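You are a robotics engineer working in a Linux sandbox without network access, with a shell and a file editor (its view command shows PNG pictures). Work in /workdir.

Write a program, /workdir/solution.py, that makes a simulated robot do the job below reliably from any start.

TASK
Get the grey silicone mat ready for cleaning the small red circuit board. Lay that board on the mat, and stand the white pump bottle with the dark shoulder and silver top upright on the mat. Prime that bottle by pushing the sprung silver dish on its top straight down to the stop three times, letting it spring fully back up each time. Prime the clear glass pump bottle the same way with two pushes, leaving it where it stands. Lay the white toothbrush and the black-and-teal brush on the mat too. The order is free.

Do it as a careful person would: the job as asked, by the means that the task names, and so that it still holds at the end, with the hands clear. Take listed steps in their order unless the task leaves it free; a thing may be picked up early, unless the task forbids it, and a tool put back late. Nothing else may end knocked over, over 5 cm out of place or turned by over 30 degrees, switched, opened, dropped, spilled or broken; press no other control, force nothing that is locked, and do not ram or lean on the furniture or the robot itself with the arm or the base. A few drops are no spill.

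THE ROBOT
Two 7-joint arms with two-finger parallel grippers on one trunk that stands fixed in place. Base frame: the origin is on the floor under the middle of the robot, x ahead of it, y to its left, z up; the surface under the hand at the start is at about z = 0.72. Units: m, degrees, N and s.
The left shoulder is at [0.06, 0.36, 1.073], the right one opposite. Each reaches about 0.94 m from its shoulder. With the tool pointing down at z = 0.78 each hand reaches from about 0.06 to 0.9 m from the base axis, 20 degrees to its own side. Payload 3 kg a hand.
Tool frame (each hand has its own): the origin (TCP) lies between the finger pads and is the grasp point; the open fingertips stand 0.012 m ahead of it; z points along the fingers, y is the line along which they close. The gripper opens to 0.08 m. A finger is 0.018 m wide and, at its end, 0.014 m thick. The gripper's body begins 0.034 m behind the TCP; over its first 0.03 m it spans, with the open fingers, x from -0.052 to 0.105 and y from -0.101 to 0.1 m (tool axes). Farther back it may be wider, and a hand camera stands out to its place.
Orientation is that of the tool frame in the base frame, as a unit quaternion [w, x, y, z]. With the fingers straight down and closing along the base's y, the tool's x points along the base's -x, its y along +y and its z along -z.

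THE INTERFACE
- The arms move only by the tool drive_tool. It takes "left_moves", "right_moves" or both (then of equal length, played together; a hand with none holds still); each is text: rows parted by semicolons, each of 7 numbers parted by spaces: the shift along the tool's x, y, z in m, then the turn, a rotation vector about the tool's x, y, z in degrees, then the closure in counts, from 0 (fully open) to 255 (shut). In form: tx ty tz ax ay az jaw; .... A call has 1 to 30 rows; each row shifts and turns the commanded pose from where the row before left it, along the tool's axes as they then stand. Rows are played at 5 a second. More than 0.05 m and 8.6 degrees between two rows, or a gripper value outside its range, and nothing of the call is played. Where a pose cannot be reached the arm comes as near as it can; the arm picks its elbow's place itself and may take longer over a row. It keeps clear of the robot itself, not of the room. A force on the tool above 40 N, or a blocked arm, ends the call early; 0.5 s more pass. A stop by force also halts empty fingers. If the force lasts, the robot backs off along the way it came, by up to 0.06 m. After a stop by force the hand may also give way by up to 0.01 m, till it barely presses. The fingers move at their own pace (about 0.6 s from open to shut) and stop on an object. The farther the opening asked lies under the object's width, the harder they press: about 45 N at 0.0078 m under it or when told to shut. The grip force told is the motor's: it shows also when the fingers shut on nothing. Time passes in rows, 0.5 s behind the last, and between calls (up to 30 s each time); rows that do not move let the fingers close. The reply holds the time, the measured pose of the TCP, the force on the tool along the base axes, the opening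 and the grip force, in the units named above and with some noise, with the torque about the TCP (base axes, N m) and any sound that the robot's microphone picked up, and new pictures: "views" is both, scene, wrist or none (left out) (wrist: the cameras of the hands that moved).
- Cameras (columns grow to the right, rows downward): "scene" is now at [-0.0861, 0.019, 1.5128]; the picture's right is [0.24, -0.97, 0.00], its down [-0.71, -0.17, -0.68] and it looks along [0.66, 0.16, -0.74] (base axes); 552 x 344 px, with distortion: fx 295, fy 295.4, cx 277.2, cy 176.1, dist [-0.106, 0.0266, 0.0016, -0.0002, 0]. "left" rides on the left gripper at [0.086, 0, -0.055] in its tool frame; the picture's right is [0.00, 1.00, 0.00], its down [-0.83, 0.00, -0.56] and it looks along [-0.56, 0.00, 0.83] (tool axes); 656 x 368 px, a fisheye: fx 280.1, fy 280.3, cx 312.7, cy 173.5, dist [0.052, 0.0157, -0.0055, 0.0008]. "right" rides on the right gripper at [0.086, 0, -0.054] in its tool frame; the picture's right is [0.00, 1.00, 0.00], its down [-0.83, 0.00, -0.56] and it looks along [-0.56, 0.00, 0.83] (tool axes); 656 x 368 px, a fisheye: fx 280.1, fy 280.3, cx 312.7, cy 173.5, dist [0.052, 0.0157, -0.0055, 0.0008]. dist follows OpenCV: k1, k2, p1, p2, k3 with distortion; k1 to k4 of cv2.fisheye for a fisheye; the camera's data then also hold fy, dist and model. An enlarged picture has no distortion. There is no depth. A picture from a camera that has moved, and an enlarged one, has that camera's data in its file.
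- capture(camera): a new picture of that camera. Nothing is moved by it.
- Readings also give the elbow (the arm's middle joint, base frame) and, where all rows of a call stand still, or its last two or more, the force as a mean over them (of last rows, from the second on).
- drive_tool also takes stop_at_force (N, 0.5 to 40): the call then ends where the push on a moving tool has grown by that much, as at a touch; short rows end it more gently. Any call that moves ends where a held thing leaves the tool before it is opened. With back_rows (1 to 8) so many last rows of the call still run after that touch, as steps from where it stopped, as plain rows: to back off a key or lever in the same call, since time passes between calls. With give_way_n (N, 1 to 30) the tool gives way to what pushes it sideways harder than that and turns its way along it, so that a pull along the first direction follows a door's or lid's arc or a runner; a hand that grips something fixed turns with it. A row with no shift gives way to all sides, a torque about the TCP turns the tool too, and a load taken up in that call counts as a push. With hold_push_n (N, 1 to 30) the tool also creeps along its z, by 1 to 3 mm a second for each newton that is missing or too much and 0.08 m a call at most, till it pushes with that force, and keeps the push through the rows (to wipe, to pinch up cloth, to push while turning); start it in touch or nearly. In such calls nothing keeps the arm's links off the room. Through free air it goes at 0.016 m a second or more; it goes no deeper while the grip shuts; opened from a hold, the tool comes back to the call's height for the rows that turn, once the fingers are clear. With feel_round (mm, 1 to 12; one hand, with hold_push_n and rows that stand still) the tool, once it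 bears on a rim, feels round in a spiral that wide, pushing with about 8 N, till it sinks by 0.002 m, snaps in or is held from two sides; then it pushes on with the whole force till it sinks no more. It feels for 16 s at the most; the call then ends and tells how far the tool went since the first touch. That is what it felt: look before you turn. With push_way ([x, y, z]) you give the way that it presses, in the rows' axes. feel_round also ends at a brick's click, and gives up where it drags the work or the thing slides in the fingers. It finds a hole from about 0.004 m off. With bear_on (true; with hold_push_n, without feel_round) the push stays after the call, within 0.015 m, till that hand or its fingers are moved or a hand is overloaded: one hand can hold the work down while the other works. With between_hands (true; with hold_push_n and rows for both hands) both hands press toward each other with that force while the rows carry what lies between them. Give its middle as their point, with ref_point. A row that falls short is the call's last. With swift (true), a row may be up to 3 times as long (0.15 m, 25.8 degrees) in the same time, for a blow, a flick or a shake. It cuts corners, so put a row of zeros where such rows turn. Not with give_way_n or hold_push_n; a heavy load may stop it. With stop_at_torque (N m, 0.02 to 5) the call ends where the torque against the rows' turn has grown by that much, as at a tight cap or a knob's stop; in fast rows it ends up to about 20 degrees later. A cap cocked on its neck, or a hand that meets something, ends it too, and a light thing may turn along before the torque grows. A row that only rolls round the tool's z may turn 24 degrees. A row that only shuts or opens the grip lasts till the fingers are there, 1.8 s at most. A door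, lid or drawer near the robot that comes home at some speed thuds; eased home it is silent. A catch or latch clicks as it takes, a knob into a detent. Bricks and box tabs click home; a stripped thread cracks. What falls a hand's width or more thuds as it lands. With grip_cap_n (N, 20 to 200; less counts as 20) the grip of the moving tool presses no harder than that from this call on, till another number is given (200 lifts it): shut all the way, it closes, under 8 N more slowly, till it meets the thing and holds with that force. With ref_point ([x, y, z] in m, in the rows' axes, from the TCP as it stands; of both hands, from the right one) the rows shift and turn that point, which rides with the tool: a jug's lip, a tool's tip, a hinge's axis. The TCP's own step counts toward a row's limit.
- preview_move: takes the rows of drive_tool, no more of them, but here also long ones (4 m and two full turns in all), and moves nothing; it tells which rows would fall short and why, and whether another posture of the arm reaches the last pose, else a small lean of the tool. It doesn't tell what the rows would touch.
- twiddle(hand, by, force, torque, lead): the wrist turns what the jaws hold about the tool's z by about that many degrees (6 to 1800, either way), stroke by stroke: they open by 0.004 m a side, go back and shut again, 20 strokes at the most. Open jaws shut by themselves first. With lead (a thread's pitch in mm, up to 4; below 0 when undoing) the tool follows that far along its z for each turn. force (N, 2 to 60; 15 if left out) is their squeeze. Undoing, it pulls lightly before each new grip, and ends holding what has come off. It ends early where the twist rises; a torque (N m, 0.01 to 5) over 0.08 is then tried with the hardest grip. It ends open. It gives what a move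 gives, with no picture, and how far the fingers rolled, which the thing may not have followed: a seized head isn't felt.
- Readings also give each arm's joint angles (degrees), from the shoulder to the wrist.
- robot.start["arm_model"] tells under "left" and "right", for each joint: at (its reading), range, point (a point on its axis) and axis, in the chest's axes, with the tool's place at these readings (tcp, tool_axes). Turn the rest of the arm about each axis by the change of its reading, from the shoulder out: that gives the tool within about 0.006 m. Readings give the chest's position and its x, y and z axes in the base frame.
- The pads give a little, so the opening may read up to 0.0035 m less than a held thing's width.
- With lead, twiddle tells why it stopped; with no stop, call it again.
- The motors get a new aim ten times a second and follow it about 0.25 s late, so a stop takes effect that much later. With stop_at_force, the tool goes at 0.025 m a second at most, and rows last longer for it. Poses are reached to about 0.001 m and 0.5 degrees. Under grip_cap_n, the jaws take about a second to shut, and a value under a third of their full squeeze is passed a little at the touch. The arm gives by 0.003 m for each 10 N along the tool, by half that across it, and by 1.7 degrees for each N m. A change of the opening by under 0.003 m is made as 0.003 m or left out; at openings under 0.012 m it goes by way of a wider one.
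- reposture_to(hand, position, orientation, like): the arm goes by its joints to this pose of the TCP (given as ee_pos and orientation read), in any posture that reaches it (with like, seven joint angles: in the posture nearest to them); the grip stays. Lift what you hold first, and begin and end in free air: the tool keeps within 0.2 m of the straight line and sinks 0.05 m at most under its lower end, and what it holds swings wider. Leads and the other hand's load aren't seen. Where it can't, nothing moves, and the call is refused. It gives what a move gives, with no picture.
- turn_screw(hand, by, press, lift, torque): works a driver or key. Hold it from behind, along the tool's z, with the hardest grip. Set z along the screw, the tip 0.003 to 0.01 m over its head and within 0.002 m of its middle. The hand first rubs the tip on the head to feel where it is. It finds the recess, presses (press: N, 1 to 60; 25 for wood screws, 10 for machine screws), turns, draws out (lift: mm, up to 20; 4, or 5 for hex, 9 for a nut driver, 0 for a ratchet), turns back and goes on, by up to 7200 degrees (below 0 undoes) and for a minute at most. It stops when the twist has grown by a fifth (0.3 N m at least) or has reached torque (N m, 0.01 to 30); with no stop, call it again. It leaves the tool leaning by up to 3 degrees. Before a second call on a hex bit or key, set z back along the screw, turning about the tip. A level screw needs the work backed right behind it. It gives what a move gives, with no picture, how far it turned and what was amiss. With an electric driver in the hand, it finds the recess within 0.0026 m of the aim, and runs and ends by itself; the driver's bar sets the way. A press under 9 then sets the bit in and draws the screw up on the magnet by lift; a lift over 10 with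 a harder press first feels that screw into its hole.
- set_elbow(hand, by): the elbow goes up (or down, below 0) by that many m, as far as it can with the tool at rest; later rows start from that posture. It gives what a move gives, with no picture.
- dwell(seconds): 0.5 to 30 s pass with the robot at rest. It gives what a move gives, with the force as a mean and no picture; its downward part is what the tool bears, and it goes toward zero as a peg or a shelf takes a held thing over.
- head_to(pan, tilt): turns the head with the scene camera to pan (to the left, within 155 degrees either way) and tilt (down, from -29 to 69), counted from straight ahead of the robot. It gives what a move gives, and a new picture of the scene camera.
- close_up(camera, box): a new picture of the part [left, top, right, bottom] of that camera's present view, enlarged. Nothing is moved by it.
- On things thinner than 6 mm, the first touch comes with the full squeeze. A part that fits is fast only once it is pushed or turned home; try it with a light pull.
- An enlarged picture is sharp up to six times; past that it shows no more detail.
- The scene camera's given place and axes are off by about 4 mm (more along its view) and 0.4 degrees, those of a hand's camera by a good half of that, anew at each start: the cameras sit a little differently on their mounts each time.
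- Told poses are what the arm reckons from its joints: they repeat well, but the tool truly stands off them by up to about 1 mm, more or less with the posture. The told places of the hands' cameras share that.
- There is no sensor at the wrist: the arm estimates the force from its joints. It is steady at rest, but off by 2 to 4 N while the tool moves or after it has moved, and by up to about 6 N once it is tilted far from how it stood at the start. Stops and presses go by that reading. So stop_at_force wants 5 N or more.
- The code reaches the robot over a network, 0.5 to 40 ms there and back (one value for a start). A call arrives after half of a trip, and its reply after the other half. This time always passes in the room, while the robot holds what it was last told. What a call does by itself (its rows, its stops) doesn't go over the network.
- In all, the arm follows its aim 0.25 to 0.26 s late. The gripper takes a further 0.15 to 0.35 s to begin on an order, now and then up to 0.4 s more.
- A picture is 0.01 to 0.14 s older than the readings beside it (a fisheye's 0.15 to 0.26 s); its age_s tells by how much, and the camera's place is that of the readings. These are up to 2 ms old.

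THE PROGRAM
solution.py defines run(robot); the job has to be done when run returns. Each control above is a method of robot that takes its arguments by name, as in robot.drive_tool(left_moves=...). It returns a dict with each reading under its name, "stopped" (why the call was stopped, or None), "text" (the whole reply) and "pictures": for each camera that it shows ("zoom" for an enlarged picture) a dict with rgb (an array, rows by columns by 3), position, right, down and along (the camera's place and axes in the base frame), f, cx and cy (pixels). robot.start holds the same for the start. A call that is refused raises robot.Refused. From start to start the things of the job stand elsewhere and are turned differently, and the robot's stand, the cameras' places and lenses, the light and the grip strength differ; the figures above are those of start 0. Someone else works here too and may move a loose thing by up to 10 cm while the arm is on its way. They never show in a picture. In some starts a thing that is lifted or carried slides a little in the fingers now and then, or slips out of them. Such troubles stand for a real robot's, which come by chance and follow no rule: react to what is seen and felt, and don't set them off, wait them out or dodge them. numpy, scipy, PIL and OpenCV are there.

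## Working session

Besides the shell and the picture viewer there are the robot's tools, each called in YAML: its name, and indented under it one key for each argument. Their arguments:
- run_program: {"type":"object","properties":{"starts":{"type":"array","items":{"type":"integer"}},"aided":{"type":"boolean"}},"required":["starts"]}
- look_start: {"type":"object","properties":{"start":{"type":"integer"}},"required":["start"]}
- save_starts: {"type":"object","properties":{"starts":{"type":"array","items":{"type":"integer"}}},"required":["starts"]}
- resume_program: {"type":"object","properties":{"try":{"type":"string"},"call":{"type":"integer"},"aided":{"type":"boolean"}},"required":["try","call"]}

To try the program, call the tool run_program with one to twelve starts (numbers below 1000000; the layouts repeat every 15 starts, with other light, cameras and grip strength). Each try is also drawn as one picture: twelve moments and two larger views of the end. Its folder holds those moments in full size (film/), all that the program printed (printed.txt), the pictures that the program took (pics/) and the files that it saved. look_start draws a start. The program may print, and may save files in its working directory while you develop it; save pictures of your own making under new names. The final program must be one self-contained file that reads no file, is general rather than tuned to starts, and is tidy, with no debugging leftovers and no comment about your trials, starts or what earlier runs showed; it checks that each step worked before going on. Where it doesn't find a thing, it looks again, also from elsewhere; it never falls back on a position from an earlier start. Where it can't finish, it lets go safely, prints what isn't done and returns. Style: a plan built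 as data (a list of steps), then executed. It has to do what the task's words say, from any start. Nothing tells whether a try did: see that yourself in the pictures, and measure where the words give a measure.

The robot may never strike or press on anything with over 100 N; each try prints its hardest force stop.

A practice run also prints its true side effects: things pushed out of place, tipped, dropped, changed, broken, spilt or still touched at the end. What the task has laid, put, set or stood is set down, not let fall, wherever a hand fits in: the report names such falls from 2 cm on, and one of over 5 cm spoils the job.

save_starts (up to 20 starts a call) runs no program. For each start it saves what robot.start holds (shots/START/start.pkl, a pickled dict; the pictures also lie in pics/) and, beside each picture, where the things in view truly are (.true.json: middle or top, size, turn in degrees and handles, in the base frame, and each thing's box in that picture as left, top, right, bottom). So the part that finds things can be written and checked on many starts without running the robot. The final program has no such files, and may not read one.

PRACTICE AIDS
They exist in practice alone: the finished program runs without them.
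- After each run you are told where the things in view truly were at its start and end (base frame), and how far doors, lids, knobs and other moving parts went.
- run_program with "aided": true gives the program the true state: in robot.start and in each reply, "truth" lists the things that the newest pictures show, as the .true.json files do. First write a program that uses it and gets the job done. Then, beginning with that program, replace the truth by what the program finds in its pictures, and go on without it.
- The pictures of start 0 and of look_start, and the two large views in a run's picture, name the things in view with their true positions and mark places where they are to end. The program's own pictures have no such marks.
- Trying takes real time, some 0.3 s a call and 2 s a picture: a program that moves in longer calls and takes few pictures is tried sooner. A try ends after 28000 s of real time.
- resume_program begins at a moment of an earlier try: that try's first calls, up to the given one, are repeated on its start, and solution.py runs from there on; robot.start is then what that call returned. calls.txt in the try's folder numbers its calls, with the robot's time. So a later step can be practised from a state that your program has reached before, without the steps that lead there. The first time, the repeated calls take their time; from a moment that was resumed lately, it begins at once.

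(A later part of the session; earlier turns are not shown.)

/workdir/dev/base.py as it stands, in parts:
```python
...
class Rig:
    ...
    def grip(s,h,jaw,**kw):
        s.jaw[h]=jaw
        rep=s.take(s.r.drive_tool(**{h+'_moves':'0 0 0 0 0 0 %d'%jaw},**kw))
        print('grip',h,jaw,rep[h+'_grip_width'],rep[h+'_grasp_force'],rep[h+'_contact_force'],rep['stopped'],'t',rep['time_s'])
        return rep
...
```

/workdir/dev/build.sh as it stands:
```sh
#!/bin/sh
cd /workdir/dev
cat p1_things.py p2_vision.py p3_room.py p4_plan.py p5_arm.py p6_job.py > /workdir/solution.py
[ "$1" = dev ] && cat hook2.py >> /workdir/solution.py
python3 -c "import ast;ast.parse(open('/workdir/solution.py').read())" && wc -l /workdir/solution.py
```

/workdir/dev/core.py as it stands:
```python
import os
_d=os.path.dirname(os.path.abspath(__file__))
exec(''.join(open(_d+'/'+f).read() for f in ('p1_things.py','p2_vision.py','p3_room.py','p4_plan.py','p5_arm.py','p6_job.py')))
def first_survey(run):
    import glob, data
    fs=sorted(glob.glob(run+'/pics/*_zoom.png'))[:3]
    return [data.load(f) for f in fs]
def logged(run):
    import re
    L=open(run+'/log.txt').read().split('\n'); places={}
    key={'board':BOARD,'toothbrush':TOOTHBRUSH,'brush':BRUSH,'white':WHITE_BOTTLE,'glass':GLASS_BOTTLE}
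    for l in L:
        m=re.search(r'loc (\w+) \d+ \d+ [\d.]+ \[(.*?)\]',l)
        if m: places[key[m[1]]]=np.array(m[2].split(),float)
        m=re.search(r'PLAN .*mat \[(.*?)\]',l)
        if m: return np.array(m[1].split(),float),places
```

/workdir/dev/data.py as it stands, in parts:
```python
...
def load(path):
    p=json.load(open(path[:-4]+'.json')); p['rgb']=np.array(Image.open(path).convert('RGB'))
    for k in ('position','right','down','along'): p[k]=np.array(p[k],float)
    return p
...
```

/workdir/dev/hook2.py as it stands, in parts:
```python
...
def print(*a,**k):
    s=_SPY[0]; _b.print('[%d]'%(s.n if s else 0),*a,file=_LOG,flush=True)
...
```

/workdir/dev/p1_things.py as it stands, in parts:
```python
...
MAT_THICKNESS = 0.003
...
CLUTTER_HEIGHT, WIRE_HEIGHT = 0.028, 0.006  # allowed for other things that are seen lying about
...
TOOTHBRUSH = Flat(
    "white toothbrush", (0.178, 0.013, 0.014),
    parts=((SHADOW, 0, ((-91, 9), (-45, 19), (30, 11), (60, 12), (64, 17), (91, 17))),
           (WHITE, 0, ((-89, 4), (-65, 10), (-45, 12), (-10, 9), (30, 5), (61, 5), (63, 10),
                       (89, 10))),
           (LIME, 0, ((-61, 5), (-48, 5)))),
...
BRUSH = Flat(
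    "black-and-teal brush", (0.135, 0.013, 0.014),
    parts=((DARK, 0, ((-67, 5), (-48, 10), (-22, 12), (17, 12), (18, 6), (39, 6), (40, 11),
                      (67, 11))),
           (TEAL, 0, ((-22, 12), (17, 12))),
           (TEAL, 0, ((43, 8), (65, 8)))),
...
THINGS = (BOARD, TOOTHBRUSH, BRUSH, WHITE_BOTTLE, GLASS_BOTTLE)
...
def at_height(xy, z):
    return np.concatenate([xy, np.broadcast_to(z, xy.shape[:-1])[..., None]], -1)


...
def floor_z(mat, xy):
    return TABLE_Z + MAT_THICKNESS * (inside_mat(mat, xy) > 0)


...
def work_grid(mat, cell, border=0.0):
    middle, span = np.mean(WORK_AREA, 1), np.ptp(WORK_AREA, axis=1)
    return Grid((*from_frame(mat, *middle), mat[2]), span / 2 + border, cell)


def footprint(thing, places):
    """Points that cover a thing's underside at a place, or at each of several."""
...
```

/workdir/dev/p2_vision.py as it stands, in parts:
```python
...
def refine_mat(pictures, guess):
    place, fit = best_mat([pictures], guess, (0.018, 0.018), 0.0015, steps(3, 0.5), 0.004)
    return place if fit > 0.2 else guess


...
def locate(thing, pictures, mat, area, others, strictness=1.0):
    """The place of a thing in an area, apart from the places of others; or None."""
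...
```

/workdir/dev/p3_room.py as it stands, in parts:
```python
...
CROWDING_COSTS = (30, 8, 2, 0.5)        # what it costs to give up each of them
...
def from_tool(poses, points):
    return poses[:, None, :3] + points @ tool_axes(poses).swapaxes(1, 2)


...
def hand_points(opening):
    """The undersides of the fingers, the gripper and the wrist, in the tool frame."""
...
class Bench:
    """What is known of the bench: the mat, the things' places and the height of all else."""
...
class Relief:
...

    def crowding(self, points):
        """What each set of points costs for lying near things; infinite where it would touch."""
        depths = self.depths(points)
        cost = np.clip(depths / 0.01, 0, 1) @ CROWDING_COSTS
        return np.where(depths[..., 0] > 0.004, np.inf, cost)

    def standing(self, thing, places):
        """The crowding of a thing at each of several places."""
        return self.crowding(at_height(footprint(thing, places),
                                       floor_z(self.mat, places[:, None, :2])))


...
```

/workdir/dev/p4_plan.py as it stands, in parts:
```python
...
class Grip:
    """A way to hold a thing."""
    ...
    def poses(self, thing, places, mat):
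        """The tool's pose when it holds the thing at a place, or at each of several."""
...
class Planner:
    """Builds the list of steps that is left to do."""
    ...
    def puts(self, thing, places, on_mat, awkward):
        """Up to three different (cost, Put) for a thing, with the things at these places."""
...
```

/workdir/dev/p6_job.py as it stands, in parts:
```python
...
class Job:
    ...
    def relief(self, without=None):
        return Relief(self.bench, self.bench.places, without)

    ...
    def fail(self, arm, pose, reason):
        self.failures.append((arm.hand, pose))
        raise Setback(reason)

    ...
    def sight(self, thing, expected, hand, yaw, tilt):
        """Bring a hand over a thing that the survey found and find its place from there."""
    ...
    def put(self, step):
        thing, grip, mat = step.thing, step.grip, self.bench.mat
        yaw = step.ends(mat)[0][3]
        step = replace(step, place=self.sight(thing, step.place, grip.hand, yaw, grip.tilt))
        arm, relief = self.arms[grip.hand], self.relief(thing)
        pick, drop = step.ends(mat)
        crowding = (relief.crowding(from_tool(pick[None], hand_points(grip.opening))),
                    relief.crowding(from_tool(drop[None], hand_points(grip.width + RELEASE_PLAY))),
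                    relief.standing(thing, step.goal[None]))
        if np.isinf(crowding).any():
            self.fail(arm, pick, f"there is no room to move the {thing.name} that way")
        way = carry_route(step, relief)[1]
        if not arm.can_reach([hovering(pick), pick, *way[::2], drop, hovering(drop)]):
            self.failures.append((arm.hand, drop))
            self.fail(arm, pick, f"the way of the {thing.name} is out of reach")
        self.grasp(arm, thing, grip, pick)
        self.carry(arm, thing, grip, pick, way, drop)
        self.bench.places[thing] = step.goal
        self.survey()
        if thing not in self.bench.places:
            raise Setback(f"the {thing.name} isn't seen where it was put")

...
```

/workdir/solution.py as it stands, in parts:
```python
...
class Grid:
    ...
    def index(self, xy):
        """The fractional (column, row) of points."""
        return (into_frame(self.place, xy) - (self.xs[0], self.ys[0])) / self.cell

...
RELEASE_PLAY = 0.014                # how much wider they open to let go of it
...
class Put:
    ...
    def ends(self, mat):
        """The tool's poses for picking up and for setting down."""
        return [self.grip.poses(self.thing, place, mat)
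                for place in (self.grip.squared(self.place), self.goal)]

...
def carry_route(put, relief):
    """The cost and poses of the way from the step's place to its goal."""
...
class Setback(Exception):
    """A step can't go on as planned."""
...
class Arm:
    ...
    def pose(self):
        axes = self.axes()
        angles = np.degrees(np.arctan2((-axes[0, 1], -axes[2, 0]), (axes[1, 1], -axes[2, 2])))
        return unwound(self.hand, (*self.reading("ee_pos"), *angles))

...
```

View /tmp/v.png

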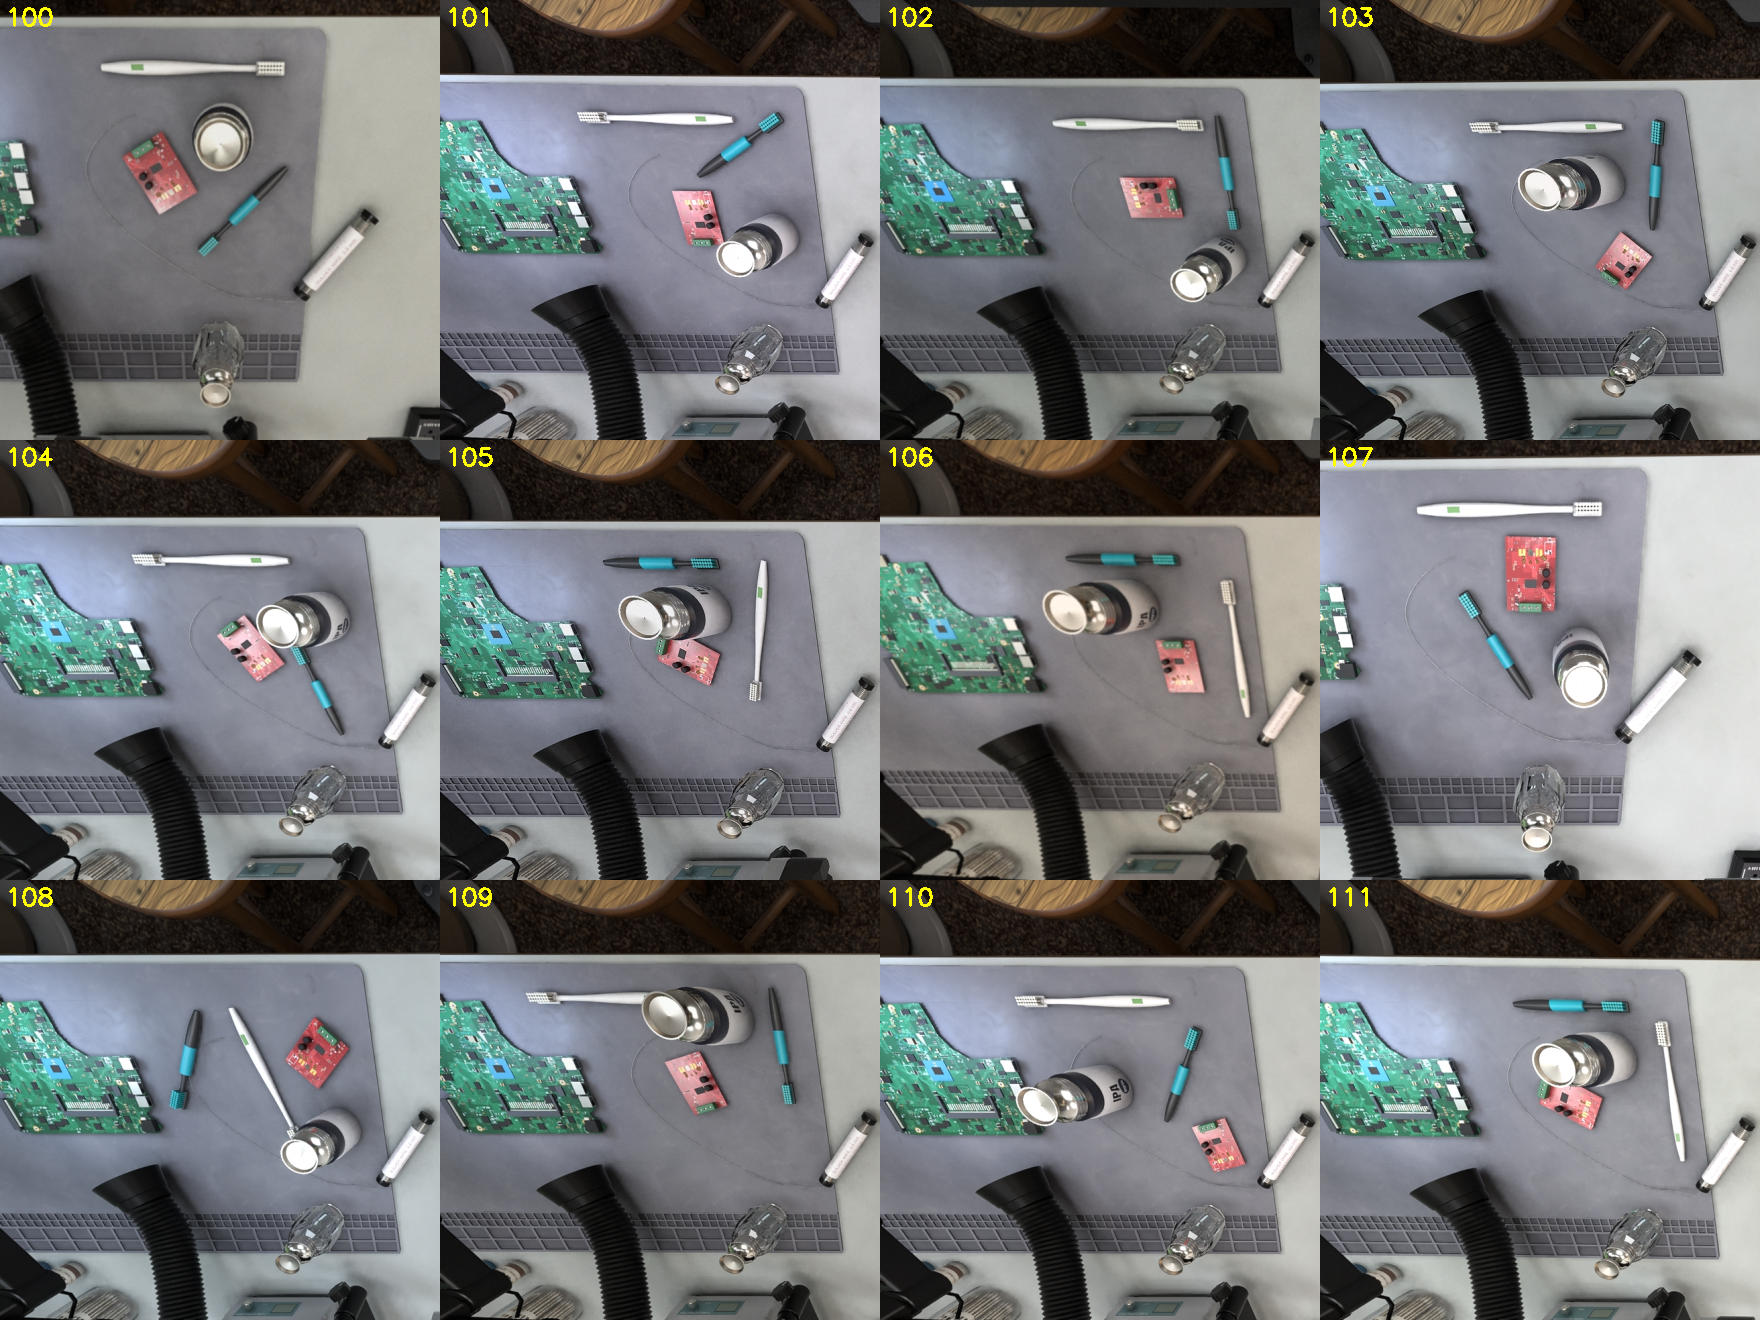

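```bash
cd /workdir/dev; python3 - <<'E'
def sub(f,a,b):
    s=open(f).read(); assert s.count(a)==1,(f,a,s.count(a)); open(f,'w').write(s.replace(a,b))
sub('p3_room.py','''    def crowding(self, points):
        """What each set of points costs for lying near things; infinite where it would touch."""
        depths = self.depths(points)
        cost = np.clip(depths / 0.01, 0, 1) @ CROWDING_COSTS
''','''    def crowding(self, points, full_depth=0.01):
        """What each set of points costs for lying near things; infinite where it would touch."""
        depths = self.depths(points)
        cost = np.clip(depths / full_depth, 0, 1) @ CROWDING_COSTS
''')
sub('p3_room.py','''        """The crowding of a thing at each of several places."""
        return self.crowding(at_height(footprint(thing, places),
                                       floor_z(self.mat, places[:, None, :2])))
''','''        """The crowding of a thing at each of several places; here even a wire counts in full."""
        underside = at_height(footprint(thing, places), floor_z(self.mat, places[:, None, :2]))
        return self.crowding(underside, WIRE_HEIGHT - MAT_THICKNESS)
''')
E
cat > t_after.py <<'E'
from core import *
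import glob,data,sys
np.set_printoptions(suppress=True,precision=3)
def surveys(run):
    z=sorted(glob.glob(run+'/pics/*_zoom.png')); n=[int(f.split('/')[-1][:3]) for f in z]
    return [(n[i],[data.load(f) for f in z[i:i+3]]) for i in range(len(z)-2) if n[i+2]==n[i]+2]
for st,m in ((106,(.651,-.426)),(110,(.601,-.476))):
    for n,p in surveys('../runs/016_start%d'%st)[:6]:
        mat=np.array([*m,0.]); print(st,n,locate(TOOTHBRUSH,p,mat,work_grid(mat,0.003),{}))
S=surveys('../runs/016_start108'); print([n for n,_ in S])
for k in (3,4):
    p=S[k][1]; mat=refine_mat(p,np.array([.551,-.526,0])); places={}
    for t in THINGS: places[t]=locate(t,p,mat,work_grid(mat,0.003),dict(places))
    b=Bench(mat,places,[p]); pl=Planner(b,[])
    print([(round(c,1),put.goal,put.grip) for c,put in pl.puts(BRUSH,places,True,False)])
    if k==4:
        put=pl.puts(BRUSH,places,True,False)[0][1]
        pick=Grip('left',-0.004,0,0,0.012,0.026,0).poses(BRUSH,places[BRUSH],mat)
        pl=Planner(b,[('left',pick)]); print([(round(c,1),put.goal,put.grip) for c,put in pl.puts(BRUSH,places,True,False)])
E
time python3 t_after.py
```

```text
106 7 [ 0.636  0.122 85.   ]
106 56 [ 0.637  0.124 85.   ]
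106 84 [ 0.635  0.123 85.   ]
106 108 [ 0.636  0.123 84.   ]
106 126 [ 0.685  0.088 76.   ]
106 150 [  0.59   -0.104 179.   ]
110 7 [   0.416    0.256 -104.   ]
110 59 [   0.416    0.256 -104.   ]
110 80 [   0.478    0.199 -113.   ]
110 105 [  0.433  -0.309 -90.   ]
110 128 [  0.431  -0.307 -90.   ]
110 150 [  0.43   -0.307 -90.   ]
[7, 57, 84, 110, 121, 149, 181]
[(np.float64(11.6), array([  0.371,  -0.314, 269.75 ]), Grip(hand='left', along=-0.018, turn=0, tilt=0, width=0.012, play=0.026, skew=0)), (np.float64(58.6), array([  0.4  ,  -0.414, 299.75 ]), Grip(hand='right', along=0.009, turn=0, tilt=0, width=0.012, play=0.026, skew=0)), (np.float64(15.3), array([  0.371,  -0.264, 269.75 ]), Grip(hand='left', along=0.009, turn=0, tilt=0, width=0.012, play=0.026, skew=0))]
[(np.float64(14.5), array([  0.365,  -0.302, 269.75 ]), Grip(hand='left', along=-0.004, turn=0, tilt=0, width=0.012, play=0.026, skew=0)), (np.float64(58.8), array([  0.395,  -0.412, 299.75 ]), Grip(hand='right', along=0.009, turn=0, tilt=0, width=0.012, play=0.026, skew=0)), (np.float64(22.6), array([  0.365,  -0.372, 269.75 ]), Grip(hand='left', along=0.009, turn=0, tilt=12, width=0.012, play=0.026, skew=0))]
[(np.float64(58.8), array([  0.395,  -0.412, 299.75 ]), Grip(hand='right', along=0.009, turn=0, tilt=0, width=0.012, play=0.026, skew=0)), (np.float64(18.4), array([  0.365,  -0.332, 269.75 ]), Grip(hand='left', along=-0.034, turn=0, tilt=0, width=0.011, play=0.026, skew=0)), (np.float64(59.0), array([  0.605,  -0.353, 269.75 ]), Grip(hand='right', along=0.009, turn=0, tilt=12, width=0.012, play=0.026, skew=0))]
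real	0m39.801s
user	0m38.522s
sys	0m0.977s
```

```bash
cd /workdir/dev; python3 - <<'E'
s=open('p6_job.py').read()
a=s.index('        yaw = step.ends(mat)[0][3]'); b=s.index('        way = carry_route(step, relief)[1]')
s=s[:a]+'''        arm, relief = self.arms[grip.hand], self.relief(thing)
        pick, drop = step.ends(mat)
        if not (relief.fits_hand(drop, grip.width + RELEASE_PLAY)
                and relief.standing(thing, step.goal[None])[0] < np.inf):
            raise Setback(f"there is no room for the {thing.name} at its goal")
        step = replace(step, place=self.sight(thing, step.place, grip.hand, *pick[3:]))
        pick = step.ends(mat)[0]
        if not relief.fits_hand(pick, grip.opening):
            self.fail(arm, pick, f"there is no room for the fingers beside the {thing.name}")
'''+s[b:]
open('p6_job.py','w').write(s)
s=open('p3_room.py').read()
a='''    def standing(self, thing, places):'''
s=s.replace(a,'''    def fits_hand(self, pose, opening):
        return self.crowding(from_tool(pose[None], hand_points(opening)))[0] < np.inf

'''+a)
open('p3_room.py','w').write(s)
E
./build.sh; cd ..; awk 'length>100{print FILENAME": "FNR": "length}' solution.py; diff dev/solution_run016.py.txt solution.py
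```

```text
1227 /workdir/solution.py
594c594
<     def crowding(self, points):
---
>     def crowding(self, points, full_depth=0.01):
597c597
<         cost = np.clip(depths / 0.01, 0, 1) @ CROWDING_COSTS
---
>         cost = np.clip(depths / full_depth, 0, 1) @ CROWDING_COSTS
599a600,602
>     def fits_hand(self, pose, opening):
>         return self.crowding(from_tool(pose[None], hand_points(opening)))[0] < np.inf
> 
601,603c604,606
<         """The crowding of a thing at each of several places."""
<         return self.crowding(at_height(footprint(thing, places),
<                                        floor_z(self.mat, places[:, None, :2])))
---
>         """The crowding of a thing at each of several places; here even a wire counts in full."""
>         underside = at_height(footprint(thing, places), floor_z(self.mat, places[:, None, :2]))
>         return self.crowding(underside, WIRE_HEIGHT - MAT_THICKNESS)
1125,1126d1127
<         yaw = step.ends(mat)[0][3]
<         step = replace(step, place=self.sight(thing, step.place, grip.hand, yaw, grip.tilt))
1129,1133c1130,1136
<         crowding = (relief.crowding(from_tool(pick[None], hand_points(grip.opening))),
<                     relief.crowding(from_tool(drop[None], hand_points(grip.width + RELEASE_PLAY))),
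<                     relief.standing(thing, step.goal[None]))
<         if np.isinf(crowding).any():
<             self.fail(arm, pick, f"there is no room to move the {thing.name} that way")
---
>         if not (relief.fits_hand(drop, grip.width + RELEASE_PLAY)
>                 and relief.standing(thing, step.goal[None])[0] < np.inf):
>             raise Setback(f"there is no room for the {thing.name} at its goal")
>         step = replace(step, place=self.sight(thing, step.place, grip.hand, *pick[3:]))
>         pick = step.ends(mat)[0]
>         if not relief.fits_hand(pick, grip.opening):
>             self.fail(arm, pick, f"there is no room for the fingers beside the {thing.name}")
```

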